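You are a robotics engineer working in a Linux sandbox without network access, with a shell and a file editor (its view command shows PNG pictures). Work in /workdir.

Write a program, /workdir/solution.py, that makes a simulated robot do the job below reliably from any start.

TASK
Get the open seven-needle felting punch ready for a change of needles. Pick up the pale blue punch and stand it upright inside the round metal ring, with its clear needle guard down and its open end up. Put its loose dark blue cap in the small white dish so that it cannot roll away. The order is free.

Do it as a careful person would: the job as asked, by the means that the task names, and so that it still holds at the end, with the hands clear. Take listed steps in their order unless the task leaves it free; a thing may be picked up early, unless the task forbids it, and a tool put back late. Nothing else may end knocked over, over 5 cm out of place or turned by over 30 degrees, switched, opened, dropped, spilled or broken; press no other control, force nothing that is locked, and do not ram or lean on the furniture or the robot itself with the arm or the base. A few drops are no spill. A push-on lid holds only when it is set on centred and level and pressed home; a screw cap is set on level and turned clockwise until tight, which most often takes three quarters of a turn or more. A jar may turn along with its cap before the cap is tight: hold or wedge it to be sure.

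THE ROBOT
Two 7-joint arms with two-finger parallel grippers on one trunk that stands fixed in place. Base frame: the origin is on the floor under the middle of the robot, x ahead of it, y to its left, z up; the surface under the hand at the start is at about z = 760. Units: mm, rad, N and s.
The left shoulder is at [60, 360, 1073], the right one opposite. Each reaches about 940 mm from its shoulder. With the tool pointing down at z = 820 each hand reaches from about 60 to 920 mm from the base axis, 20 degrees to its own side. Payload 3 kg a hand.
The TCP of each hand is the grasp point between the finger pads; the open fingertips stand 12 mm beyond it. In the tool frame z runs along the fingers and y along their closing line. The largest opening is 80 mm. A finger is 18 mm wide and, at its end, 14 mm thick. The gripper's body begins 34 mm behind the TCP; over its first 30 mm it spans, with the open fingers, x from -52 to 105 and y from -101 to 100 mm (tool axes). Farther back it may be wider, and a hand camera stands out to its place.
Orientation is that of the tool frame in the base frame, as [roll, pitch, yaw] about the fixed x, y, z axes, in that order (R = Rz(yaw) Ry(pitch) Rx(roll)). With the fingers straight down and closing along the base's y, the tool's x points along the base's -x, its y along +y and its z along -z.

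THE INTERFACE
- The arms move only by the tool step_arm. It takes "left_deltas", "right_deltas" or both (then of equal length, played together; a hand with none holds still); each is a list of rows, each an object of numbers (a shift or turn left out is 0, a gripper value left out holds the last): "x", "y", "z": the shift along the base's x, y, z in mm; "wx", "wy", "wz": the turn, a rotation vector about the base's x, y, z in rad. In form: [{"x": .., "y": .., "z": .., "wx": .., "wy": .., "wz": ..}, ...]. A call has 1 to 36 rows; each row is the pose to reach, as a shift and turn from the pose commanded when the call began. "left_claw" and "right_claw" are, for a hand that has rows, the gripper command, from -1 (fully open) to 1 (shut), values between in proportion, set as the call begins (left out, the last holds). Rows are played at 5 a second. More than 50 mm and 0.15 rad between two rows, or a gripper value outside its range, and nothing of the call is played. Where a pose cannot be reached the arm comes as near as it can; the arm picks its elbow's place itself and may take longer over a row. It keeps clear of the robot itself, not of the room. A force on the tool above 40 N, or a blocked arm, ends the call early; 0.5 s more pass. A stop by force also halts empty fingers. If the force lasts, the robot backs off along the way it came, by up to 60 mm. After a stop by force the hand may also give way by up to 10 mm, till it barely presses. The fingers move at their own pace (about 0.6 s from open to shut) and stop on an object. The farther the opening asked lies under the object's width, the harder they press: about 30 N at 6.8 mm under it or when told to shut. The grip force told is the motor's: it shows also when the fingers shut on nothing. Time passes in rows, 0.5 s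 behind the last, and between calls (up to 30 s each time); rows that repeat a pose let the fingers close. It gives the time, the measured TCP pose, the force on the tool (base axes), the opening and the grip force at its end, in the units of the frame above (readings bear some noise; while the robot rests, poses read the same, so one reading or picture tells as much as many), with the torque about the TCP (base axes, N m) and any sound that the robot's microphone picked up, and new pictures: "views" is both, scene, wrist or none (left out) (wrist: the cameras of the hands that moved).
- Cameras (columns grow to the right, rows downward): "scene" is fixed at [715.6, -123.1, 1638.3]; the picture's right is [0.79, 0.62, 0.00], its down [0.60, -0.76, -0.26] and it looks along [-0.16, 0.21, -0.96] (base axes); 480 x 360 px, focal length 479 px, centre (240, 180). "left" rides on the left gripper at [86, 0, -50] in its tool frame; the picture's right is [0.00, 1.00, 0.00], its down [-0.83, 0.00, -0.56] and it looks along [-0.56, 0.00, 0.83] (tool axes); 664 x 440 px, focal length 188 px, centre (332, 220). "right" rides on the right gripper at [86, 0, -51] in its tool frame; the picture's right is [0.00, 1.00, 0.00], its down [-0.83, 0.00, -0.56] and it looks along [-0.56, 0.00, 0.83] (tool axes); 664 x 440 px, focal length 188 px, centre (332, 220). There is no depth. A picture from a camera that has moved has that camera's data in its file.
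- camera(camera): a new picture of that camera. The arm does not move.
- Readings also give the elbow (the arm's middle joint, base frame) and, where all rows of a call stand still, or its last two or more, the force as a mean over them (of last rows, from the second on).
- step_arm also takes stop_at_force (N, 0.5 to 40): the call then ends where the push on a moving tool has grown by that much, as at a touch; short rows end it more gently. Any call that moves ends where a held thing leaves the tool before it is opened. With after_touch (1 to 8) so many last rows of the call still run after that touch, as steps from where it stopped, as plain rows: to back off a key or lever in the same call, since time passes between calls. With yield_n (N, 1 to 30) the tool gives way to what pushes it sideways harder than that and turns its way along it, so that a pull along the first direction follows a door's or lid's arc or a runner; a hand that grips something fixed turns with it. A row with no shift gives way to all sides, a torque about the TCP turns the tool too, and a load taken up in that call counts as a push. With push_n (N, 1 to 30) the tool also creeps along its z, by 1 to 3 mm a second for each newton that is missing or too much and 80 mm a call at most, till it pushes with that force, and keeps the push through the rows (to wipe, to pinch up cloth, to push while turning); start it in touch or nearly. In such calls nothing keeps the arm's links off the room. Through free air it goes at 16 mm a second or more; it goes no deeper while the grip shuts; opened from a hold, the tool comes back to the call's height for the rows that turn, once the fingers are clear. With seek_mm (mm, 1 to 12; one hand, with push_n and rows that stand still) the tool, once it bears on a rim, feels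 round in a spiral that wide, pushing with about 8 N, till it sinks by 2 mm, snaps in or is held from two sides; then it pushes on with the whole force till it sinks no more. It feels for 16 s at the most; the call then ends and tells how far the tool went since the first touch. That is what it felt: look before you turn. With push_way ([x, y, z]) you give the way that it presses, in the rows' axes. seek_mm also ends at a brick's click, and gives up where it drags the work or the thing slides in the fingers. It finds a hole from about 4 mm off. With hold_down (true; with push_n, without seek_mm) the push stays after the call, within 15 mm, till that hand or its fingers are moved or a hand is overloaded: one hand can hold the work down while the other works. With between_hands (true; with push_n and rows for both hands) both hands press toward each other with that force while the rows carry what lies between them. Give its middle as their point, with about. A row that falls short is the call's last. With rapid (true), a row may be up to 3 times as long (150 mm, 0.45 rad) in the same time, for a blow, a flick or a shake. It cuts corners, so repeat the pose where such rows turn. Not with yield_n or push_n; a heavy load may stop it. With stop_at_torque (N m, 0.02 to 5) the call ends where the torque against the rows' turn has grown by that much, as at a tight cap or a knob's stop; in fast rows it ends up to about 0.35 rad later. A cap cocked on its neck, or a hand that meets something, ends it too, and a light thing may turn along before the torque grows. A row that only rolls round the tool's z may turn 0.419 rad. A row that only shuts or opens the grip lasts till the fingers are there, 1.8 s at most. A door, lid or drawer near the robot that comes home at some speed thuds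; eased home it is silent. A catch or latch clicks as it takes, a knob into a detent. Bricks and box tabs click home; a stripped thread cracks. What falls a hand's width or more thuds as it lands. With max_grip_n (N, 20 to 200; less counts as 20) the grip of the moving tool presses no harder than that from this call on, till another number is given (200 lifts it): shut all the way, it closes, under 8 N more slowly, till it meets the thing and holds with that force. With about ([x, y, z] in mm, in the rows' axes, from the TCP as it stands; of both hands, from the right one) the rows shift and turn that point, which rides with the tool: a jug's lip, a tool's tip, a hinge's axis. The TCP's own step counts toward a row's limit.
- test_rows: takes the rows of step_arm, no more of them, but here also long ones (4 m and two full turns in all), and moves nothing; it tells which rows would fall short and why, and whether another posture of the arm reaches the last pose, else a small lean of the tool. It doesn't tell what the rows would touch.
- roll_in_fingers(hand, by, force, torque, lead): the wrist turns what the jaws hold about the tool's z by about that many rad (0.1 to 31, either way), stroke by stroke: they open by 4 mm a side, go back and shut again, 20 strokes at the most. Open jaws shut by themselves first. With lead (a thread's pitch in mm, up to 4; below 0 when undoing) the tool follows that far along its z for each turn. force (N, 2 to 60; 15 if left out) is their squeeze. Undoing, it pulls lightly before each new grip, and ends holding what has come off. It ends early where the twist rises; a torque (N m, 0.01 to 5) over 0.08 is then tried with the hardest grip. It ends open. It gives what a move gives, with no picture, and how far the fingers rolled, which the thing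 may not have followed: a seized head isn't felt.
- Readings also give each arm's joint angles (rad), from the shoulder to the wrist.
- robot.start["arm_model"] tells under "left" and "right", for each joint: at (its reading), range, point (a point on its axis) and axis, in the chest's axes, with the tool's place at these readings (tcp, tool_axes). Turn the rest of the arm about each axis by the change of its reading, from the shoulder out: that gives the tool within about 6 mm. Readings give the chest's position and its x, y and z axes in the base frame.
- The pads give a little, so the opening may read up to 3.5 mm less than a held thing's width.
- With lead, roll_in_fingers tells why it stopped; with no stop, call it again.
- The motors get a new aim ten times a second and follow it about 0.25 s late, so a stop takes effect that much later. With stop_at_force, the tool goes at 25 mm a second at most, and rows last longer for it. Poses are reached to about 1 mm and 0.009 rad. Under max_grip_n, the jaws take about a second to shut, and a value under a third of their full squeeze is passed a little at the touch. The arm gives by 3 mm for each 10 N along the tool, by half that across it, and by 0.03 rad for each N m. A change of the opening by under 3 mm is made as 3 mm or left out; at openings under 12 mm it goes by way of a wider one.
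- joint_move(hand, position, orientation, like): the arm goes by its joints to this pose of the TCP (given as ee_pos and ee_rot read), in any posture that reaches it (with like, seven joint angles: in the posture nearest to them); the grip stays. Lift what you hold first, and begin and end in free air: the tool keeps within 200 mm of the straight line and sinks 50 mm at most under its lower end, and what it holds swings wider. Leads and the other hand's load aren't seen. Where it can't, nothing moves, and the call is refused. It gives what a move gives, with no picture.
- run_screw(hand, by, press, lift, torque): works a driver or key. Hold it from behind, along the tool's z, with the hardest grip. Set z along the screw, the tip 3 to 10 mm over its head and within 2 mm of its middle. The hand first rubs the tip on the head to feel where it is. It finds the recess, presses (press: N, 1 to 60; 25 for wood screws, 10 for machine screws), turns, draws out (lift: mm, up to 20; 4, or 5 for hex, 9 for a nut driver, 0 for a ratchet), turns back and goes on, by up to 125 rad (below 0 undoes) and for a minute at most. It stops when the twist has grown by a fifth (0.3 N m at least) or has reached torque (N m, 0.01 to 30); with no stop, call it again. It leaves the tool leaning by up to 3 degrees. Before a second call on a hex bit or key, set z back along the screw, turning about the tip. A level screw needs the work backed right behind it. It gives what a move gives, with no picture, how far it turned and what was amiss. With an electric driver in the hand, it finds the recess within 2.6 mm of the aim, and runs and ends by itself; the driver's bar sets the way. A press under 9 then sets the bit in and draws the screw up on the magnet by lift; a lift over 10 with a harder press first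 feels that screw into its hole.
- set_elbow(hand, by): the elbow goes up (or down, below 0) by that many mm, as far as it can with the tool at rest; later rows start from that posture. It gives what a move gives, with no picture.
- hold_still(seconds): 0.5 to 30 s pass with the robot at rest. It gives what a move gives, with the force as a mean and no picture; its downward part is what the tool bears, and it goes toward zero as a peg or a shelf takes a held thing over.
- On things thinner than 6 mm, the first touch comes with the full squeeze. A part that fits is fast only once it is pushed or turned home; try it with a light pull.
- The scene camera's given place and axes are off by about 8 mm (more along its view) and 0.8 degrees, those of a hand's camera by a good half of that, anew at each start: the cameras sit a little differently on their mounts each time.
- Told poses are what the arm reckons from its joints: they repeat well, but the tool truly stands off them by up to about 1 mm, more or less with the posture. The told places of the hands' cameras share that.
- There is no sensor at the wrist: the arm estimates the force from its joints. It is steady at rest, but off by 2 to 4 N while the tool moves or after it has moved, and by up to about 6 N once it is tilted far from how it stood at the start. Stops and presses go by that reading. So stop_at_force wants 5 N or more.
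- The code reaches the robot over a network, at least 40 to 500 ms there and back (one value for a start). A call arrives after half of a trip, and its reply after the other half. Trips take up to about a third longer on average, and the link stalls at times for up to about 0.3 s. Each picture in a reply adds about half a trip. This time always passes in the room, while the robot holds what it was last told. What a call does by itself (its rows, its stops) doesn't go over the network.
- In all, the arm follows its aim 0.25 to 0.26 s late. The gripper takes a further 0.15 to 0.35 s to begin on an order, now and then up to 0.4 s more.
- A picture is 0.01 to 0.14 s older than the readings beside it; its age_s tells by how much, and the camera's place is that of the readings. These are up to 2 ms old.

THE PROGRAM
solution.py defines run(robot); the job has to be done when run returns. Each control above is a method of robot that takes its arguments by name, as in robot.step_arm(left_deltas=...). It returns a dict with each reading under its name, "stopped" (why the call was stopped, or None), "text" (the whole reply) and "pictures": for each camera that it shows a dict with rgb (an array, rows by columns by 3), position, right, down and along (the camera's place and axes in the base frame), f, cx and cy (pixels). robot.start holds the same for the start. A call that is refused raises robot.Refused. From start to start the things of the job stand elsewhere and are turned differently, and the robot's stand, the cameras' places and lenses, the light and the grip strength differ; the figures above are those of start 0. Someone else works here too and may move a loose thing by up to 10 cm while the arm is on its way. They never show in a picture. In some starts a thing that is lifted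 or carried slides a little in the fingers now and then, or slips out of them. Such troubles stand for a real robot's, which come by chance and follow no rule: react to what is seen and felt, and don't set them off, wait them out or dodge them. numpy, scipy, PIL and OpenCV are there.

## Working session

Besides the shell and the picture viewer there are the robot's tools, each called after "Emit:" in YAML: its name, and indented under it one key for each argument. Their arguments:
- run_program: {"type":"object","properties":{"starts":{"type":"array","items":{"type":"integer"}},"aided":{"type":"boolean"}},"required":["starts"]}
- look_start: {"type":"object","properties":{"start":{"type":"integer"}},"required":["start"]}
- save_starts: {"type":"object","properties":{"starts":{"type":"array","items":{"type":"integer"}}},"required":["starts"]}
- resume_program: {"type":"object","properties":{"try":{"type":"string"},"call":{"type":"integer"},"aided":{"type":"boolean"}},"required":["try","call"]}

Start 0 reads:
time_s: 0.0
left_ee_pos: [581.1, 326.8, 1014.5]
left_ee_rot: [3.142, 0.0, 3.141]
left_ft_force: [0.0, 0.0, 0.0]
left_torque: [0.0, 0.0, 0.0]
left_width: 80.0
left_grasp_force: 0.1
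left_joint angles: [0.068, -0.01, -0.005, 2.236, 0.0, 0.916, 0.063]
left_elbow: [139.0, 354.9, 1389.9]
right_ee_pos: [579.9, -201.0, 1086.6]
right_ee_rot: [-3.141, 0.0, 3.14]
right_ft_force: [0.0, 0.0, 0.0]
right_torque: [0.0, 0.0, 0.0]
right_width: 80.0
right_grasp_force: 0.0
right_joint angles: [0.19, -0.023, 0.106, 2.056, 0.003, 1.11, 0.295]
right_elbow: [132.0, -337.0, 1391.0]
chest position: [-0.1, 0.1, 1073.0]
chest axes: [[1.0, -0.0002, 0.0], [0.0002, 1.0, 0.0], [0.0, 0.0, 1.0]]
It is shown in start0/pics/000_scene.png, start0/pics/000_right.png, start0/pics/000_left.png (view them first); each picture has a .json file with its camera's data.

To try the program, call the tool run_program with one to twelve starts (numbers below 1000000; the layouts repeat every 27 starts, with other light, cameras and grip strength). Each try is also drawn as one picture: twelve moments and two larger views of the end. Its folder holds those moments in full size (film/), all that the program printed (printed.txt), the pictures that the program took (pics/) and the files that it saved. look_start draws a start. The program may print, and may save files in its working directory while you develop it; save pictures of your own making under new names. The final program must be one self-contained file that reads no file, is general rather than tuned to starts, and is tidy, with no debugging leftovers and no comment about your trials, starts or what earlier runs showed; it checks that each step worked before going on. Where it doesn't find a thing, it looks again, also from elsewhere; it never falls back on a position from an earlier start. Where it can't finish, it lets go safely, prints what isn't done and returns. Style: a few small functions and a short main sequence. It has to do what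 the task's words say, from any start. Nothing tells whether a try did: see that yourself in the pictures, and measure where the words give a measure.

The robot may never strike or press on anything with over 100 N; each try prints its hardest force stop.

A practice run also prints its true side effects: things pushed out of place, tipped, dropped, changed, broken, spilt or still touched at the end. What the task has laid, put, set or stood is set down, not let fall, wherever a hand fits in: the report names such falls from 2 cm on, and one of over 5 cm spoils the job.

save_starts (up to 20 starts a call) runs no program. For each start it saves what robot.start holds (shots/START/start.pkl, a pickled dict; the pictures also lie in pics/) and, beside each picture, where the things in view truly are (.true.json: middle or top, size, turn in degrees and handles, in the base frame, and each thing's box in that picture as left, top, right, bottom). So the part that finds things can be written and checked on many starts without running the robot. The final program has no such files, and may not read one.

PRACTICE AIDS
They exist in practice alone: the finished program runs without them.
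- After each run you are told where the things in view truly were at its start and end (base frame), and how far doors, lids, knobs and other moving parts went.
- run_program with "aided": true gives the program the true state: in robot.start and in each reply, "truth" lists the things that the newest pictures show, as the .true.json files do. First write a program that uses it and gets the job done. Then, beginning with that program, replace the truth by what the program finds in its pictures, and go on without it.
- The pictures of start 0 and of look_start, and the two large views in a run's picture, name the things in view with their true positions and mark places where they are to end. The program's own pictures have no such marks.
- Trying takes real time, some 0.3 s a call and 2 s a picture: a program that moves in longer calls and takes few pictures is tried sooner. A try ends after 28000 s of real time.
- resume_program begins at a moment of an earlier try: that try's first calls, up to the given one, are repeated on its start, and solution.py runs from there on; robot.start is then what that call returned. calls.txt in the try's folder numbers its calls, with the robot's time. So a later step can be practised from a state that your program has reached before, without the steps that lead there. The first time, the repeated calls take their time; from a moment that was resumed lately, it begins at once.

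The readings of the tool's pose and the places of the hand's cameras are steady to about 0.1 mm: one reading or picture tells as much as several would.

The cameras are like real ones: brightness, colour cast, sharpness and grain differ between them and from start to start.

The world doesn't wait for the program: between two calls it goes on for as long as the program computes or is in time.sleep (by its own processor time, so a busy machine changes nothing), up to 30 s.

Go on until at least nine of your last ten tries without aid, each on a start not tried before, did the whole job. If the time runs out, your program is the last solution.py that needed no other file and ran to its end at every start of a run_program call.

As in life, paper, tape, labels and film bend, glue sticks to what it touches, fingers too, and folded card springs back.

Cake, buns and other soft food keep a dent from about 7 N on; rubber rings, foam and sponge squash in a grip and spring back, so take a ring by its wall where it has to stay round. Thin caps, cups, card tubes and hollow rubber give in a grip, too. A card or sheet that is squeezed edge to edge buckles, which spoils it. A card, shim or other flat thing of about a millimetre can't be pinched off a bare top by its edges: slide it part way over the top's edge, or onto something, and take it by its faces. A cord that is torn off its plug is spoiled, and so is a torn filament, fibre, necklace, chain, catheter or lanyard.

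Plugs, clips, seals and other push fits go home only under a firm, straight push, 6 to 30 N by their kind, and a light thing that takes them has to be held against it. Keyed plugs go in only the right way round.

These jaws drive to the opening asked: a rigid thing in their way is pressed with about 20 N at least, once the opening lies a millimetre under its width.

```bash
cd /workdir; ls -laR . | head -50; cat start0/pics/*.json; nproc; free -g; python3 -c "import cv2, scipy, numpy; print(cv2.__version__, scipy.__version__, numpy.__version__)"; pip list 2>/dev/null
```

```text
.:
total 16
drwxr-xr-x  4 agent agent 4096 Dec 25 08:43 .
drwxr-xr-x 22 root  root  4096 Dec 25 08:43 ..
drwxr-xr-x  2 agent agent 4096 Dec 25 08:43 pics
drwxr-xr-x  3 agent agent 4096 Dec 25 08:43 start0

./pics:
total 8
drwxr-xr-x 2 agent agent 4096 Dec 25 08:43 .
drwxr-xr-x 4 agent agent 4096 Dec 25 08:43 ..

./start0:
total 12
drwxr-xr-x 3 agent agent 4096 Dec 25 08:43 .
drwxr-xr-x 4 agent agent 4096 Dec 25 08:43 ..
drwxr-xr-x 2 agent agent 4096 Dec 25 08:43 pics

./start0/pics:
total 1104
drwxr-xr-x 2 agent agent   4096 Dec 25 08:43 .
drwxr-xr-x 3 agent agent   4096 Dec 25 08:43 ..
-rw-r--r-- 1 agent agent    192 Jan  1  1970 000_left.json
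-rw-r--r-- 1 agent agent 396150 Jan  1  1970 000_left.png
-rw-r--r-- 1 agent agent    195 Jan  1  1970 000_right.json
-rw-r--r-- 1 agent agent 393813 Jan  1  1970 000_right.png
-rw-r--r-- 1 agent agent    194 Jan  1  1970 000_scene.json
-rw-r--r-- 1 agent agent 311346 Jan  1  1970 000_scene.png
{"position": [495.2, 327.3, 1065.0], "right": [0.0012, 1.0, 0.0005], "down": [0.827, -0.0014, 0.5623], "along": [0.5623, -0.0003, -0.827], "f": 187.6, "cx": 332.0, "cy": 220.0, "age_s": 0.036}{"position": [494.0, -200.8, 1137.1], "right": [0.0017, 1.0, 0.0001], "down": [0.8276, -0.0015, 0.5615], "along": [0.5615, -0.0009, -0.8276], "f": 187.6, "cx": 332.0, "cy": 220.0, "age_s": 0.049}{"position": [715.6, -123.1, 1638.3], "right": [0.7863, 0.6179, 0.0], "down": [0.596, -0.7584, -0.2638], "along": [-0.163, 0.2074, -0.9646], "f": 479.0, "cx": 240.0, "cy": 180.0, "age_s": 0.026}2
               total        used        free      shared  buff/cache   available
Mem:               3           0           3           0           0           3
Swap:              0           0           0
4.12.0 1.16.1 2.3.5
```

View /workdir/start0/pics/000_scene.png

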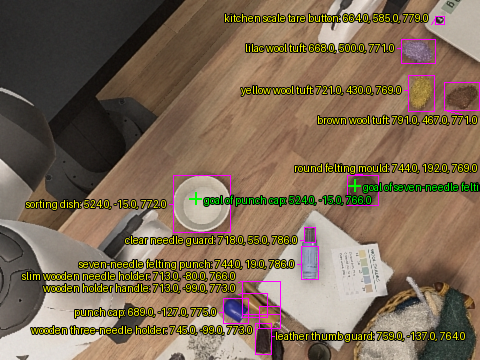

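View /workdir/start0/pics/000_right.png

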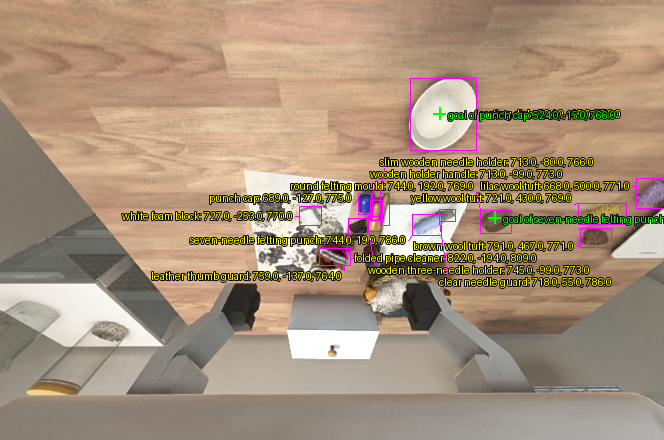

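View /workdir/start0/pics/000_left.png

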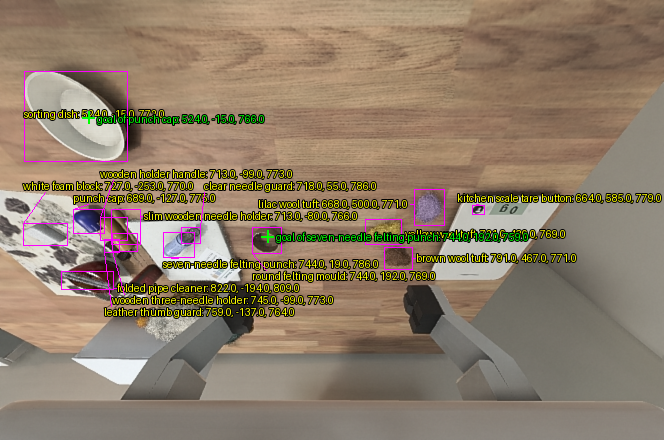

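Emit:
save_starts:
  starts: [0,1,2,3,4,5,6,7,8,9,10,11,12,13,14,15,16,17,18,19]

```text
shots/0: start.pkl, pics/000_scene.true.json, pics/000_right.true.json, pics/000_left.true.json
shots/1: start.pkl, pics/000_scene.true.json, pics/000_right.true.json, pics/000_left.true.json
shots/2: start.pkl, pics/000_scene.true.json, pics/000_right.true.json, pics/000_left.true.json
shots/3: start.pkl, pics/000_scene.true.json, pics/000_right.true.json, pics/000_left.true.json
shots/4: start.pkl, pics/000_scene.true.json, pics/000_right.true.json, pics/000_left.true.json
shots/5: start.pkl, pics/000_scene.true.json, pics/000_right.true.json, pics/000_left.true.json
shots/6: start.pkl, pics/000_scene.true.json, pics/000_right.true.json, pics/000_left.true.json
shots/7: start.pkl, pics/000_scene.true.json, pics/000_right.true.json, pics/000_left.true.json
shots/8: start.pkl, pics/000_scene.true.json, pics/000_right.true.json, pics/000_left.true.json
shots/9: start.pkl, pics/000_scene.true.json, pics/000_right.true.json, pics/000_left.true.json
shots/10: start.pkl, pics/000_scene.true.json, pics/000_right.true.json, pics/000_left.true.json
shots/11: start.pkl, pics/000_scene.true.json, pics/000_right.true.json, pics/000_left.true.json
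shots/12: start.pkl, pics/000_scene.true.json, pics/000_right.true.json, pics/000_left.true.json
shots/13: start.pkl, pics/000_scene.true.json, pics/000_right.true.json, pics/000_left.true.json
shots/14: start.pkl, pics/000_scene.true.json, pics/000_right.true.json, pics/000_left.true.json
shots/15: start.pkl, pics/000_scene.true.json, pics/000_right.true.json, pics/000_left.true.json
shots/16: start.pkl, pics/000_scene.true.json, pics/000_right.true.json, pics/000_left.true.json
shots/17: start.pkl, pics/000_scene.true.json, pics/000_right.true.json, pics/000_left.true.json
shots/18: start.pkl, pics/000_scene.true.json, pics/000_right.true.json, pics/000_left.true.json
shots/19: start.pkl, pics/000_scene.true.json, pics/000_right.true.json, pics/000_left.true.json
```

Emit:
save_starts:
  starts: [20,21,22,23,24,25,26]

```text
shots/20: start.pkl, pics/000_scene.true.json, pics/000_right.true.json, pics/000_left.true.json
shots/21: start.pkl, pics/000_scene.true.json, pics/000_right.true.json, pics/000_left.true.json
shots/22: start.pkl, pics/000_scene.true.json, pics/000_right.true.json, pics/000_left.true.json
shots/23: start.pkl, pics/000_scene.true.json, pics/000_right.true.json, pics/000_left.true.json
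shots/24: start.pkl, pics/000_scene.true.json, pics/000_right.true.json, pics/000_left.true.json
shots/25: start.pkl, pics/000_scene.true.json, pics/000_right.true.json, pics/000_left.true.json
shots/26: start.pkl, pics/000_scene.true.json, pics/000_right.true.json, pics/000_left.true.json
```

```bash
cd /workdir; ls shots/0 shots/0/pics; cat shots/0/pics/000_scene.true.json; echo; python3 -c "
import pickle
s=pickle.load(open('shots/0/start.pkl','rb'))
for k,v in s.items():
    if k=='pictures':
        for c,p in v.items(): print(c,{a:(b if a!='rgb' else b.shape) for a,b in p.items()})
    else: print(k,v)
"
```

```text
shots/0:
pics
start.pkl

shots/0/pics:
000_left.json
000_left.png
000_left.true.json
000_right.json
000_right.png
000_right.true.json
000_scene.json
000_scene.png
000_scene.true.json
{"time_s": 0.0, "things": [{"name": "seven-needle felting punch", "centre": [744.0, 19.0, 786.0], "size": [29.0, 29.0, 56.0], "yaw": 36.0, "tilt": 90, "foot_top_z": [768.0, 804.0], "box": [301, 246, 318, 279]}, {"name": "round felting mould", "top": [744.0, 192.0, 759.0], "size": [51.0, 51.0], "yaw": 75.0}, {"name": "punch cap", "centre": [689.0, -127.0, 775.0], "size": [31.0, 31.0, 41.0], "yaw": -85.0, "tilt": 90, "foot_top_z": [756.0, 794.0], "box": [223, 298, 248, 323]}, {"name": "sorting dish", "centre": [524.0, -15.0, 772.0], "size": [106.0, 106.0, 24.0], "yaw": 80.0, "tilt": 0, "foot_top_z": [760.0, 784.0], "box": [173, 175, 230, 232]}, {"name": "yellow wool tuft", "centre": [721.0, 430.0, 769.0], "corners": [[736.0, 412.0, 769.0], [716.0, 456.0, 769.0], [706.0, 447.0, 769.0], [726.0, 403.0, 769.0]], "top_z": 778.0, "box": [408, 75, 434, 111]}, {"name": "lilac wool tuft", "centre": [668.0, 500.0, 771.0], "corners": [[692.0, 506.0, 769.0], [673.0, 517.0, 770.0], [643.0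, 494.0, 773.0], [653.0, 484.0, 773.0]], "top_z": 782.0, "box": [401, 39, 435, 63]}, {"name": "round felting mould", "centre": [744.0, 192.0, 769.0], "size": [54.0, 54.0, 18.0], "yaw": 75.0, "tilt": 0, "foot_top_z": [760.0, 778.0], "box": [347, 175, 378, 205]}, {"name": "brown wool tuft", "centre": [791.0, 467.0, 771.0], "corners": [[808.0, 465.0, 771.0], [799.0, 495.0, 772.0], [772.0, 456.0, 770.0], [781.0, 446.0, 769.0]], "top_z": 782.0, "box": [444, 82, 479, 110]}, {"name": "white foam block", "centre": [727.0, -253.0, 770.0], "corners": [[751.0, -254.0, 770.0], [741.0, -227.0, 770.0], [704.0, -247.0, 770.0], [714.0, -274.0, 769.0]], "top_z": 779.0}, {"name": "wooden holder handle", "centre": [713.0, -99.0, 773.0], "size": [21.0, 20.0, 53.0], "yaw": -90.0, "tilt": 90, "foot_top_z": [763.0, 783.0], "box": [242, 293, 267, 317]}, {"name": "kitchen scale tare button", "centre": [664.0, 585.0, 779.0], "handles": [[664.0, 585.0, 781.0]], "moves": "slides", "axis": [0.0, 0.0, -1.0], "now": -0.0, "shut_open": [0.0, 2.0], "box": [435, 16, 444, 24]}, {"name": "slim wooden needle holder", "centre": [713.0, -80.0, 766.0], "size": [12.0, 11.0, 81.0], "yaw": 89.0, "tilt": 90, "foot_top_z": [760.0, 771.0], "box": [242, 281, 280, 314]}, {"name": "folded pipe cleaner", "centre": [822.0, -194.0, 809.0], "corners": [[849.0, -161.0, 810.0], [836.0, -155.0, 809.0], [795.0, -223.0, 809.0], [807.0, -228.0, 809.0]], "top_z": 811.0}, {"name": "wooden three-needle holder", "centre": [745.0, -99.0, 773.0], "size": [27.0, 26.0, 27.0], "yaw": -90.0, "tilt": 90, "foot_top_z": [760.0, 786.0], "box": [259, 306, 280, 328]}, {"name": "leather thumb guard", "centre": [759.0, -137.0, 764.0], "corners": [[778.0, -148.0, 765.0], [754.0, -118.0, 766.0], [740.0, -119.0, 767.0], [759.0, -157.0, 764.0]], "top_z":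 769.0, "box": [255, 323, 271, 354]}, {"name": "clear needle guard", "centre": [718.0, 55.0, 786.0], "moves": "slides", "axis": [0.58, -0.81, 0.0], "now": -0.0, "shut_open": [0.0, 22.0], "box": [304, 227, 315, 242]}]}
stopped None
text time_s: 0.0
left_ee_pos: [581.1, 326.8, 1014.5]
left_ee_rot: [3.142, 0.0, 3.141]
left_ft_force: [0.0, 0.0, 0.0]
left_torque: [0.0, 0.0, 0.0]
left_width: 80.0
left_grasp_force: 0.1
left_joint angles: [0.068, -0.01, -0.005, 2.236, 0.0, 0.916, 0.063]
left_elbow: [139.0, 354.9, 1389.9]
right_ee_pos: [579.9, -201.0, 1086.6]
right_ee_rot: [-3.141, 0.0, 3.14]
right_ft_force: [0.0, 0.0, 0.0]
right_torque: [0.0, 0.0, 0.0]
right_width: 80.0
right_grasp_force: 0.0
right_joint angles: [0.19, -0.023, 0.106, 2.056, 0.003, 1.11, 0.295]
right_elbow: [132.0, -337.0, 1391.0]
chest position: [-0.1, 0.1, 1073.0]
chest axes: [[1.0, -0.0002, 0.0], [0.0002, 1.0, 0.0], [0.0, 0.0, 1.0]]
time_s 0.0
left_ee_pos [581.1, 326.8, 1014.5]
left_ee_rot [3.142, 0.0, 3.141]
left_ft_force [0.0, 0.0, 0.0]
left_torque [0.0, 0.0, 0.0]
left_width 80.0
left_grasp_force 0.1
left_joint angles [0.068, -0.01, -0.005, 2.236, 0.0, 0.916, 0.063]
left_elbow [139.0, 354.9, 1389.9]
right_ee_pos [579.9, -201.0, 1086.6]
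right_ee_rot [-3.141, 0.0, 3.14]
right_ft_force [0.0, 0.0, 0.0]
right_torque [0.0, 0.0, 0.0]
right_width 80.0
right_grasp_force 0.0
right_joint angles [0.19, -0.023, 0.106, 2.056, 0.003, 1.11, 0.295]
right_elbow [132.0, -337.0, 1391.0]
chest position [-0.1, 0.1, 1073.0]
chest axes [[1.0, -0.0002, 0.0], [0.0002, 1.0, 0.0], [0.0, 0.0, 1.0]]
scene {'position': array([ 715.6, -123.1, 1638.3]), 'right': array([0.7863, 0.6179, 0.    ]), 'down': array([ 0.596 , -0.7584, -0.2638]), 'along': array([-0.163 ,  0.2074, -0.9646]), 'f': 479.0, 'cx': 240.0, 'cy': 180.0, 'age_s': 0.026, 'rgb': (360, 480, 3)}
right {'position': array([ 494. , -200.8, 1137.1]), 'right': array([1.7e-03, 1.0e+00, 1.0e-04]), 'down': array([ 0.8276, -0.0015,  0.5615]), 'along': array([ 0.5615, -0.0009, -0.8276]), 'f': 187.6, 'cx': 332.0, 'cy': 220.0, 'age_s': 0.049, 'rgb': (440, 664, 3)}
left {'position': array([ 495.2,  327.3, 1065. ]), 'right': array([1.2e-03, 1.0e+00, 5.0e-04]), 'down': array([ 0.827 , -0.0014,  0.5623]), 'along': array([ 5.623e-01, -3.000e-04, -8.270e-01]), 'f': 187.6, 'cx': 332.0, 'cy': 220.0, 'age_s': 0.036, 'rgb': (440, 664, 3)}
arm_model {'left': {'at': [0.06877, -0.01047, -0.00524, 2.23577, -0.0007, 0.91612, 0.06336], 'range': [[-2.86234, 2.86234], [-1.72788, 1.72788], [-2.86234, 2.86234], [0.10472, 3.03687], [-2.86234, 2.86234], [-0.57596, 3.12414], [-3.64774, 2.07694]], 'point': [[60.0, 360.0, 0.0], [60.0, 360.0, 0.0], [56.7, 360.2, 316.0], [139.0, 355.0, 316.9], [493.2, 332.4, 148.5], [493.2, 332.4, 148.5], [581.0, 326.9, 41.5]], 'axis': [[0.0, 0.0, -1.0], [0.0688, 0.9976, 0.0], [0.0105, -0.0007, -0.9999], [0.0635, 0.998, -0.0001], [-0.7917, 0.0504, 0.6088], [0.0639, 0.998, 0.0004], [-0.0001, -0.0004, 1.0]], 'slides': [False, False, False, False, False, False, False], 'tcp': [581.0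, 326.9, -58.5], 'tool_axes': [[-1.0, 0.0005, -0.0001], [0.0005, 1.0, 0.0004], [0.0001, 0.0004, -1.0]]}, 'right': {'at': [0.18989, -0.02321, 0.10612, 2.05565, 0.00332, 1.10968, 0.29566], 'range': [[-2.86234, 2.86234], [-1.72788, 1.72788], [-2.86234, 2.86234], [0.10472, 3.03687], [-2.86234, 2.86234], [-0.57596, 3.12414], [-3.64774, 2.07694]], 'point': [[60.0, -360.0, 0.0], [60.0, -360.0, 0.0], [52.8, -361.4, 315.9], [131.7, -337.3, 317.8], [495.7, -226.5, 220.6], [495.7, -226.5, 220.6], [579.8, -200.9, 113.5]], 'axis': [[0.0, 0.0, 1.0], [-0.1888, 0.982, 0.0], [-0.0228, -0.0044, 0.9997], [-0.2918, 0.9565, -0.0025], [0.8566, 0.2602, -0.4456], [-0.2904, 0.9569, 0.0006], [-0.0008, 0.0003, -1.0]], 'slides': [False, False, False, False, False, False, False], 'tcp': [579.8, -200.9, 13.5], 'tool_axes': [[-1.0, 0.001, 0.0008], [0.001, 1.0, 0.0003], [-0.0008, 0.0003, -1.0]]}}
```

```bash
cd /workdir; mkdir -p dev; cat > dev/mont.py <<'E'
import cv2, numpy as np
for k in range(3):
    ims=[cv2.imread(f'shots/{i}/pics/000_scene.png') for i in range(9*k,9*k+9)]
    for i,im in enumerate(ims): cv2.putText(im,str(9*k+i),(5,20),0,0.7,(0,255,0),2)
    cv2.imwrite(f'dev/scene{k}.png',np.vstack([np.hstack(ims[3*r:3*r+3]) for r in range(3)]))
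E
python3 dev/mont.py
```

```text
(no output)
```

View /workdir/dev/scene0.png

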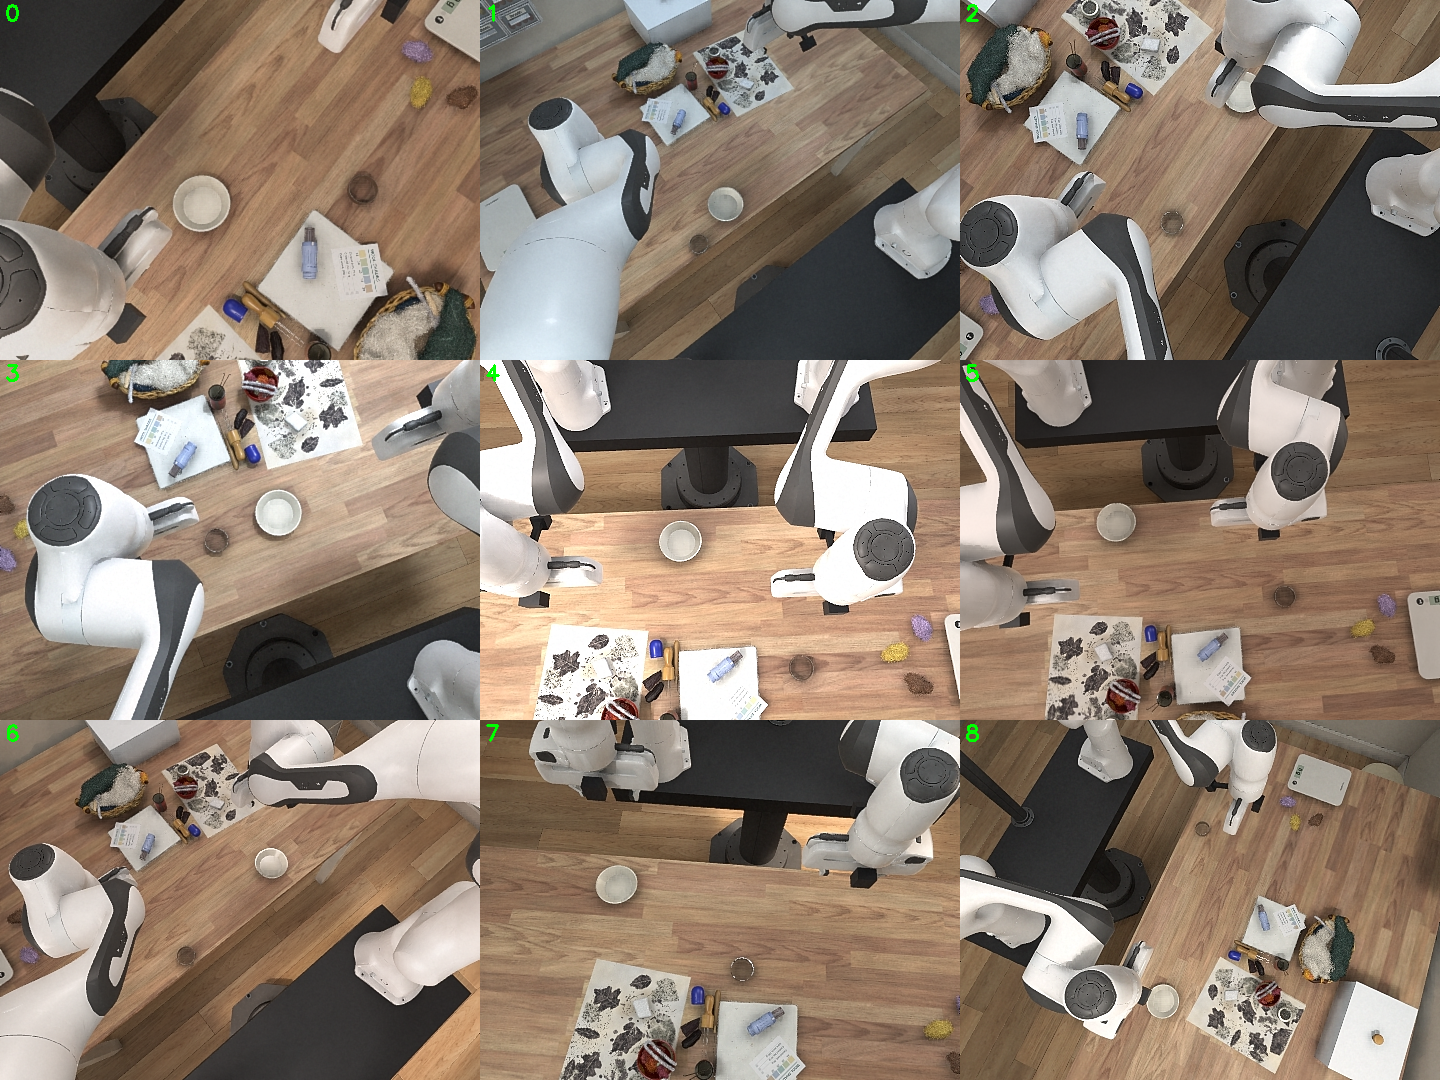

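View /workdir/dev/scene1.png

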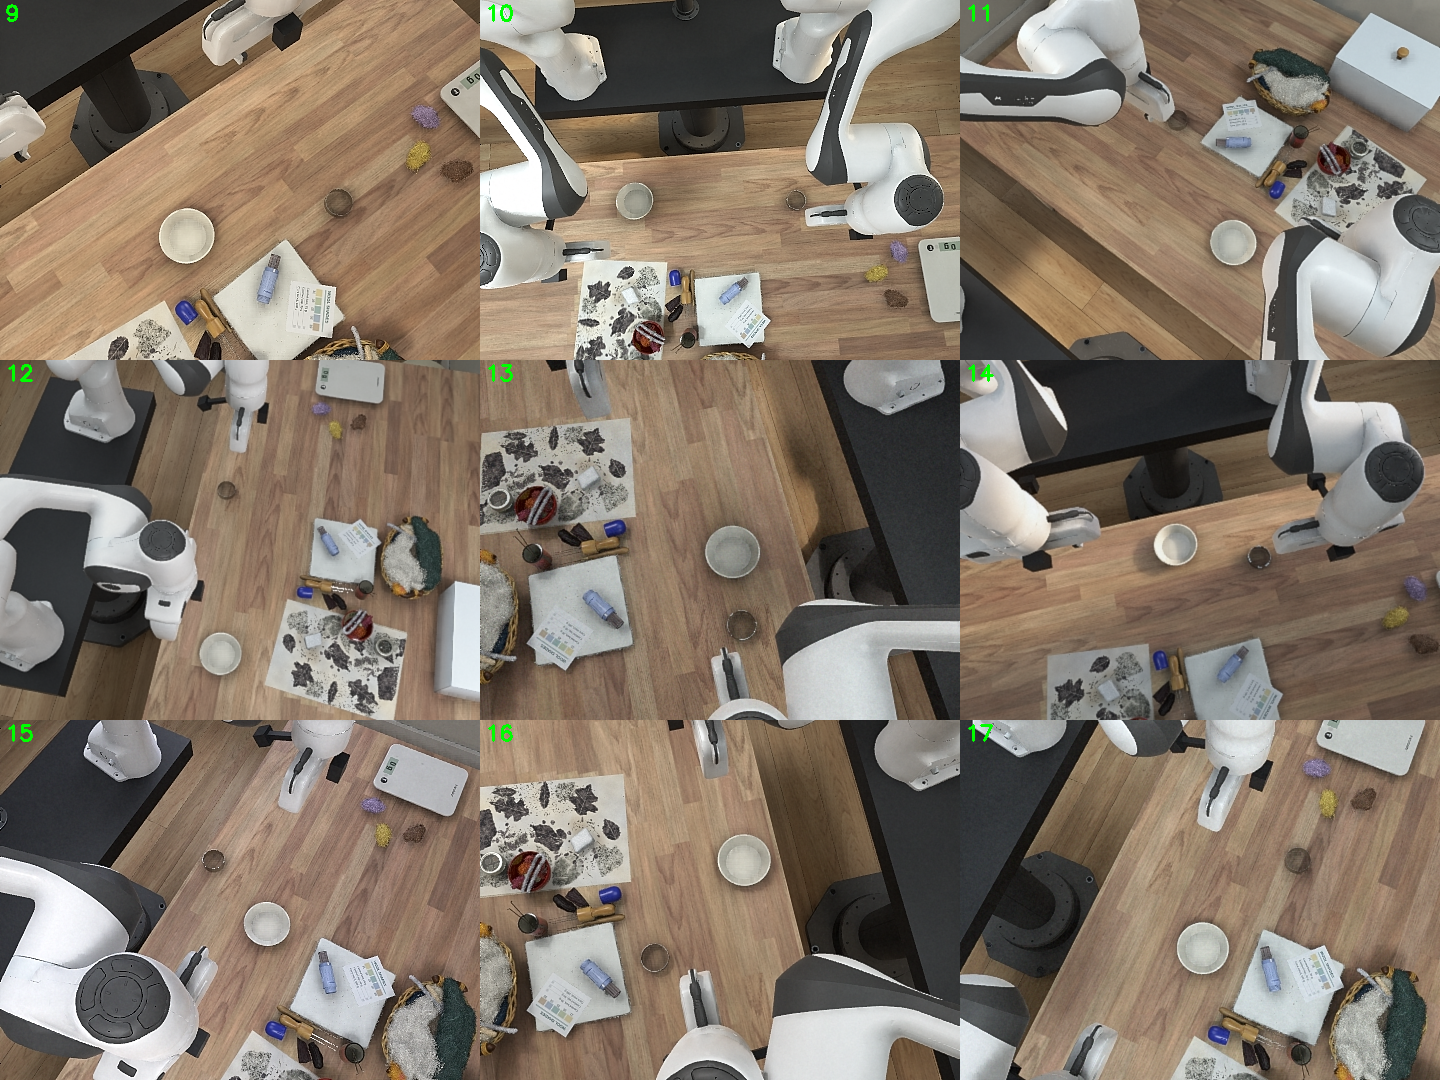

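View /workdir/dev/scene2.png

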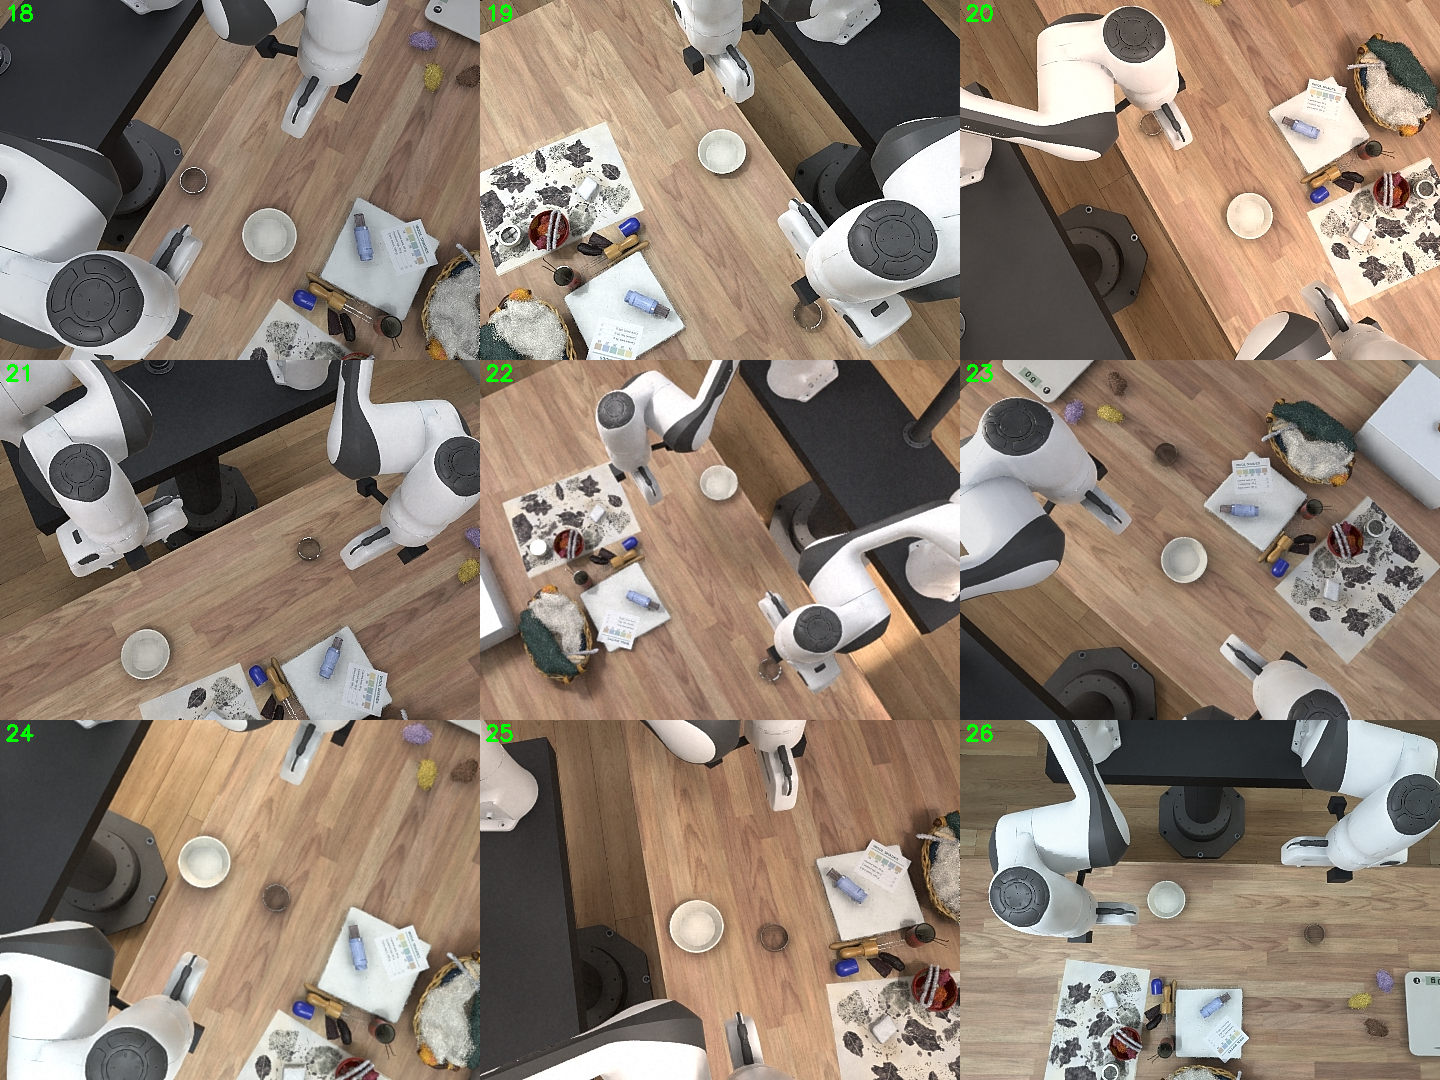

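```bash
cd /workdir; cat > dev/tab.py <<'E'
import json,pickle,numpy as np
def truth(i):
    T={}
    for c in ['scene','left','right']:
        for t in json.load(open(f'shots/{i}/pics/000_{c}.true.json'))['things']:
            if 'centre' in t: T.setdefault(t['name'],t)
    return T
if __name__=='__main__':
  for i in range(27):
    T=truth(i); s=pickle.load(open(f'shots/{i}/start.pkl','rb'))
    o=f'{i:2d} '
    for n in ['seven-needle felting punch','clear needle guard','punch cap','round felting mould','sorting dish']:
        t=T.get(n)
        o+= (f"{n[-5:]} {[int(x) for x in t['centre']]} {t.get('yaw','') if n[0] in 'sp' and n[1]!='o' else ''} {[int(x) for x in t.get('size',[])]} | " if t else n+' none | ')
    print(o)
    print('     ',s['left_ee_pos'],s['right_ee_pos'],s['chest position'],s['pictures']['scene']['position'],s['pictures']['scene']['f'],s['pictures']['left']['f'])
E
python3 dev/tab.py
```

```text
 0 punch [744, 19, 786] 36.0 [29, 29, 56] | guard [718, 55, 786]  [] | h cap [689, -127, 775] -85.0 [31, 31, 41] | mould [744, 192, 769]  [54, 54, 18] |  dish [524, -15, 772]  [106, 106, 24] | 
      [581.1, 326.8, 1014.5] [579.9, -201.0, 1086.6] [-0.1, 0.1, 1073.0] [ 715.6 -123.1 1638.3] 479.0 187.6
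 1 punch [744, -31, 786] 36.0 [29, 29, 56] | guard [718, 5, 786]  [] | h cap [689, -176, 775] -85.0 [31, 31, 41] | mould [365, 154, 769]  [54, 54, 18] |  dish [415, 22, 772]  [106, 106, 24] | 
      [568.7, 245.4, 991.7] [611.4, -284.7, 1067.5] [-0.1, -0.2, 1072.9] [ 183.9  184.7 1685.8] 316.9 187.6
 2 punch [794, -31, 786] 36.0 [29, 29, 56] | guard [768, 5, 786]  [] | h cap [739, -177, 775] -85.0 [31, 31, 41] | mould [472, 41, 769]  [54, 54, 18] |  dish [512, -330, 772]  [106, 106, 24] | 
      [602.8, 132.7, 1035.5] [519.9, -285.0, 1024.7] [0.0, -0.0, 1073.1] [ 428.1   -9.  1737.2] 384.9 187.6
 3 punch [744, 19, 786] 36.0 [29, 29, 56] | guard [718, 55, 786]  [] | h cap [689, -127, 775] -85.0 [31, 31, 41] | mould [532, 25, 769]  [54, 54, 18] |  dish [540, -131, 772]  [106, 106, 24] | 
      [555.3, 127.0, 1030.7] [534.7, -342.7, 1086.3] [-0.0, -0.1, 1072.8] [ 442.3   -7.  1662.3] 388.9 187.6
 4 punch [794, 19, 786] 36.0 [29, 29, 56] | guard [768, 55, 786]  [] | h cap [739, -126, 775] -85.0 [31, 31, 41] | mould [796, 207, 769]  [54, 54, 18] |  dish [482, -66, 772]  [106, 106, 24] | 
      [651.8, 215.8, 1008.1] [623.4, -268.0, 1035.9] [-0.1, -0.1, 1073.1] [ 762.7   29.8 1726.5] 392.3 187.6
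 5 punch [794, 19, 786] 36.0 [29, 29, 56] | guard [768, 55, 786]  [] | h cap [739, -127, 775] -85.0 [31, 31, 41] | mould [673, 233, 769]  [54, 54, 18] |  dish [439, -201, 772]  [106, 106, 24] | 
      [507.1, 140.9, 1031.3] [623.7, -295.4, 1068.7] [-0.0, 0.0, 1072.8] [ 638.4   15.6 1730.7] 356.1 187.6
 6 punch [794, -31, 786] 36.0 [29, 29, 56] | guard [768, 5, 786]  [] | h cap [739, -176, 775] -85.0 [31, 31, 41] | mould [424, 94, 769]  [54, 54, 18] |  dish [487, -295, 772]  [106, 106, 24] | 
      [585.1, 174.5, 988.7] [586.0, -324.5, 1011.7] [0.0, -0.1, 1073.0] [ 226.7   66.  1713. ] 316.8 187.6
 7 punch [794, -31, 786] 36.0 [29, 29, 56] | guard [768, 5, 786]  [] | h cap [739, -176, 775] -85.0 [31, 31, 41] | mould [671, -77, 769]  [54, 54, 18] |  dish [481, -410, 772]  [106, 106, 24] | 
      [511.6, 102.9, 1017.0] [406.7, -365.2, 1067.7] [-0.1, 0.1, 1072.9] [ 821.1 -127.8 1662.1] 368.1 187.6
 8 punch [844, -31, 786] 36.0 [29, 29, 56] | guard [818, 5, 786]  [] | h cap [789, -177, 775] -85.0 [31, 31, 41] | mould [507, 217, 769]  [54, 54, 18] |  dish [628, -405, 772]  [106, 106, 24] | 
      [634.3, 182.8, 1043.9] [569.7, -366.7, 1085.3] [0.1, -0.0, 1072.8] [ 708.4 -281.6 1822.7] 303.6 187.6
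 9 punch [794, -31, 786] 36.0 [29, 29, 56] | guard [768, 5, 786]  [] | h cap [739, -177, 775] -85.0 [31, 31, 41] | mould [750, 184, 769]  [54, 54, 18] |  dish [626, -94, 772]  [106, 106, 24] | 
      [510.8, 165.3, 1060.9] [454.5, -263.5, 1062.2] [-0.1, -0.0, 1072.9] [ 798.9 -112.1 1652.8] 460.7 187.6
10 punch [744, 69, 786] 36.0 [29, 29, 56] | guard [718, 105, 786]  [] | h cap [689, -77, 775] -85.0 [31, 31, 41] | mould [502, 281, 769]  [54, 54, 18] |  dish [469, -179, 772]  [106, 106, 24] | 
      [569.5, 336.6, 992.1] [602.0, -262.2, 1012.4] [0.0, 0.0, 1073.0] [ 599.4   58.1 1729.1] 339.2 187.6
11 punch [794, 19, 786] 36.0 [29, 29, 56] | guard [768, 55, 786]  [] | h cap [739, -126, 775] -85.0 [31, 31, 41] | mould [762, 195, 769]  [54, 54, 18] |  dish [569, -111, 772]  [106, 106, 24] | 
      [627.3, 195.2, 1006.4] [579.1, -300.8, 984.6] [0.0, 0.1, 1073.0] [ 333.3 -182.1 1668.4] 389.3 187.6
12 punch [794, 19, 786] 36.0 [29, 29, 56] | guard [768, 55, 786]  [] | h cap [739, -126, 775] -85.0 [31, 31, 41] | mould [474, 150, 769]  [54, 54, 18] |  dish [549, -327, 772]  [106, 106, 24] | 
      [521.9, 146.9, 1084.5] [461.4, -284.1, 1062.6] [-0.1, 0.0, 1073.0] [ 629.2 -586.1 2040.8] 494.5 187.6
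13 punch [744, 19, 786] 36.0 [29, 29, 56] | guard [718, 55, 786]  [] | h cap [689, -126, 775] -85.0 [31, 31, 41] | mould [490, 117, 769]  [54, 54, 18] |  dish [474, -24, 772]  [106, 106, 24] | 
      [536.3, 285.8, 991.2] [629.5, -241.1, 1083.1] [-0.1, -0.2, 1072.9] [ 544.6  237.7 1668.2] 477.8 187.6
14 punch [794, 19, 786] 36.0 [29, 29, 56] | guard [768, 55, 786]  [] | h cap [739, -126, 775] -85.0 [31, 31, 41] | mould [558, 158, 769]  [54, 54, 18] |  dish [482, -35, 772]  [106, 106, 24] | 
      [598.0, 235.6, 990.9] [510.4, -251.6, 1027.4] [-0.0, -0.1, 1073.0] [ 745.6  -32.8 1658.8] 374.7 187.6
15 punch [794, 19, 786] 36.0 [29, 29, 56] | guard [768, 55, 786]  [] | h cap [739, -126, 775] -85.0 [31, 31, 41] | mould [429, 162, 769]  [54, 54, 18] |  dish [620, 73, 772]  [106, 106, 24] | 
      [597.0, 246.0, 1071.2] [606.1, -225.1, 1054.3] [-0.0, -0.1, 1073.1] [ 708.8 -236.6 1665.7] 405.6 187.6
16 punch [794, -31, 786] 36.0 [29, 29, 56] | guard [768, 5, 786]  [] | h cap [739, -176, 775] -85.0 [31, 31, 41] | mould [678, -36, 769]  [54, 54, 18] |  dish [466, -188, 772]  [106, 106, 24] | 
      [591.5, 122.0, 1076.4] [507.7, -344.7, 1016.1] [-0.0, 0.2, 1073.0] [ 565.3   41.7 1683.5] 467.4 187.6
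17 punch [794, 19, 786] 36.0 [29, 29, 56] | guard [768, 55, 786]  [] | h cap [739, -126, 775] -85.0 [31, 31, 41] | mould [756, 276, 769]  [54, 54, 18] |  dish [644, 18, 772]  [106, 106, 24] | 
      [596.4, 241.6, 1045.5] [582.9, -271.3, 1023.8] [0.0, -0.1, 1072.9] [ 696.1 -111.9 1707.7] 461.8 187.6
18 punch [744, 19, 786] 36.0 [29, 29, 56] | guard [718, 55, 786]  [] | h cap [689, -126, 775] -85.0 [31, 31, 41] | mould [388, -27, 769]  [54, 54, 18] |  dish [575, -51, 772]  [106, 106, 24] | 
      [538.1, 149.5, 1002.1] [497.0, -254.4, 1043.4] [0.0, 0.1, 1073.0] [ 597.2 -208.9 1684.3] 471.2 187.6
19 punch [794, 19, 786] 36.0 [29, 29, 56] | guard [768, 55, 786]  [] | h cap [739, -126, 775] -85.0 [31, 31, 41] | mould [526, 214, 769]  [54, 54, 18] |  dish [487, -168, 772]  [106, 106, 24] | 
      [528.2, 168.2, 1035.1] [459.0, -239.3, 983.6] [-0.1, -0.1, 1073.1] [ 694.3  155.3 1684.4] 444.5 187.6
20 punch [794, -31, 786] 36.0 [29, 29, 56] | guard [768, 5, 786]  [] | h cap [739, -176, 775] -85.0 [31, 31, 41] | mould [486, 169, 769]  [54, 54, 18] |  dish [575, -135, 772]  [106, 106, 24] | 
      [509.1, 132.0, 1021.0] [561.4, -357.8, 1068.3] [0.2, -0.0, 1072.9] [ 471.9  -95.7 1772.8] 429.7 187.6
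21 punch [794, -31, 786] 36.0 [29, 29, 56] | guard [768, 5, 786]  [] | h cap [739, -177, 775] -85.0 [31, 31, 41] | mould [546, 74, 769]  [54, 54, 18] |  dish [584, -371, 772]  [106, 106, 24] | 
      [655.5, 122.4, 1018.8] [455.5, -275.2, 1025.6] [-0.0, 0.1, 1073.0] [ 748.8 -229.  1733.9] 421.0 187.6
22 punch [794, 19, 786] 36.0 [29, 29, 56] | clear needle guard none | h cap [739, -126, 775] -85.0 [31, 31, 41] | mould [591, 350, 769]  [54, 54, 18] |  dish [441, -156, 772]  [106, 106, 24] | 
      [564.7, 322.2, 1064.3] [646.8, -182.2, 1018.0] [0.1, -0.0, 1072.9] [ 745.1  311.5 2086.1] 494.5 187.6
23 punch [794, 19, 786] 36.0 [29, 29, 56] | guard [768, 55, 786]  [] | h cap [739, -127, 775] -85.0 [31, 31, 41] | mould [781, 257, 769]  [54, 54, 18] |  dish [613, 56, 772]  [106, 106, 24] | 
      [572.9, 238.1, 1015.5] [537.6, -204.0, 984.8] [-0.1, -0.1, 1073.0] [ 553.5  -25.7 1701.9] 399.3 187.6
24 punch [794, 69, 786] 36.0 [29, 29, 56] | guard [768, 105, 786]  [] | h cap [739, -77, 775] -85.0 [31, 31, 41] | mould [596, 104, 769]  [54, 54, 18] |  dish [432, 107, 772]  [106, 106, 24] | 
      [529.4, 343.6, 982.9] [522.9, -152.9, 1007.5] [-0.0, 0.0, 1073.0] [ 567.4   -9.9 1709. ] 458.0 187.6
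25 punch [744, -31, 786] 36.0 [29, 29, 56] | guard [718, 5, 786]  [] | h cap [689, -176, 775] -85.0 [31, 31, 41] | mould [569, -90, 769]  [54, 54, 18] |  dish [423, -38, 772]  [106, 106, 24] | 
      [586.4, 150.1, 991.5] [450.8, -335.1, 991.5] [0.1, -0.0, 1073.1] [ 419.9 -268.2 1672.4] 459.9 187.6
26 punch [844, 19, 786] 36.0 [29, 29, 56] | clear needle guard none | h cap [789, -126, 775] -85.0 [31, 31, 41] | mould [640, 310, 769]  [54, 54, 18] |  dish [552, -107, 772]  [106, 106, 24] | 
      [507.1, 236.3, 1050.1] [625.7, -232.1, 1035.0] [-0.0, 0.0, 1073.0] [ 681.9  -19.7 1703.3] 333.0 187.6
```

```bash
cd /workdir; cat > dev/base.py <<'E'
import numpy as np
from scipy.spatial.transform import Rotation as Rot
def pose(r,h): return np.array(r[h+'_ee_pos']), Rot.from_euler('xyz',r[h+'_ee_rot']).as_matrix()
def frame(z,y):
    z=np.array(z,float);z/=np.linalg.norm(z);y=np.array(y,float);y-=z*(y@z);y/=np.linalg.norm(y)
    return np.c_[np.cross(y,z),y,z]
class A:
    def __init__(s,robot): s.robot=robot; s.r=robot.start
    def go(s,h,p,R=None,step=40,**k):
        p0,R0=pose(s.r,h)
        if R is None: R=R0
        d=np.array(p)-p0; w=Rot.from_matrix(R@R0.T).as_rotvec()
        n=int(max(1,np.ceil(np.linalg.norm(d)/step),np.ceil(np.linalg.norm(w)/0.13)))
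        rows=[dict(zip(['x','y','z','wx','wy','wz'],map(float,np.r_[d,w]*(i+1)/n))) for i in range(n)]
        rows.append(rows[-1])
        s.r=s.robot.step_arm(**{h+'_deltas':rows},**k)
        print(h,np.round(p),s.r[h+'_ee_pos'],s.r['stopped'],s.r[h+'_joint angles'])
        return s.r
E
cat dev/base.py > solution.py; cat >> solution.py <<'E'
def run(robot):
    a=A(robot)
    D=frame([0,0,-1],[0,1,0])
    r=a.go('right',[689,-127,900],D,views='wrist')
    print(r['text']); print({k:v for k,v in r.items() if k not in('text','pictures','truth')})
    a.go('right',[700,-127,840],D,views='wrist')
    a.go('right',[744,19,900],frame([0,0,-1],[0.81,0.58,0]),views='wrist')
    a.go('right',[744,19,840],frame([0,0,-1],[0.81,0.58,0]),views='wrist')
    a.go('right',[560,-15,880],D,views='wrist')
    a.go('right',[500,-300,1000],D)
    a.go('left',[744,192,900],D,views='wrist')
    a.go('left',[744,192,830],D,views='both')
    print(robot.test_rows(right_deltas=[dict(x=344,y=319,z=-214)]))
    print(robot.camera(camera='left').keys())
    print([x for x in dir(robot) if not x.startswith('_')])
E
```

```text
(no output)
```

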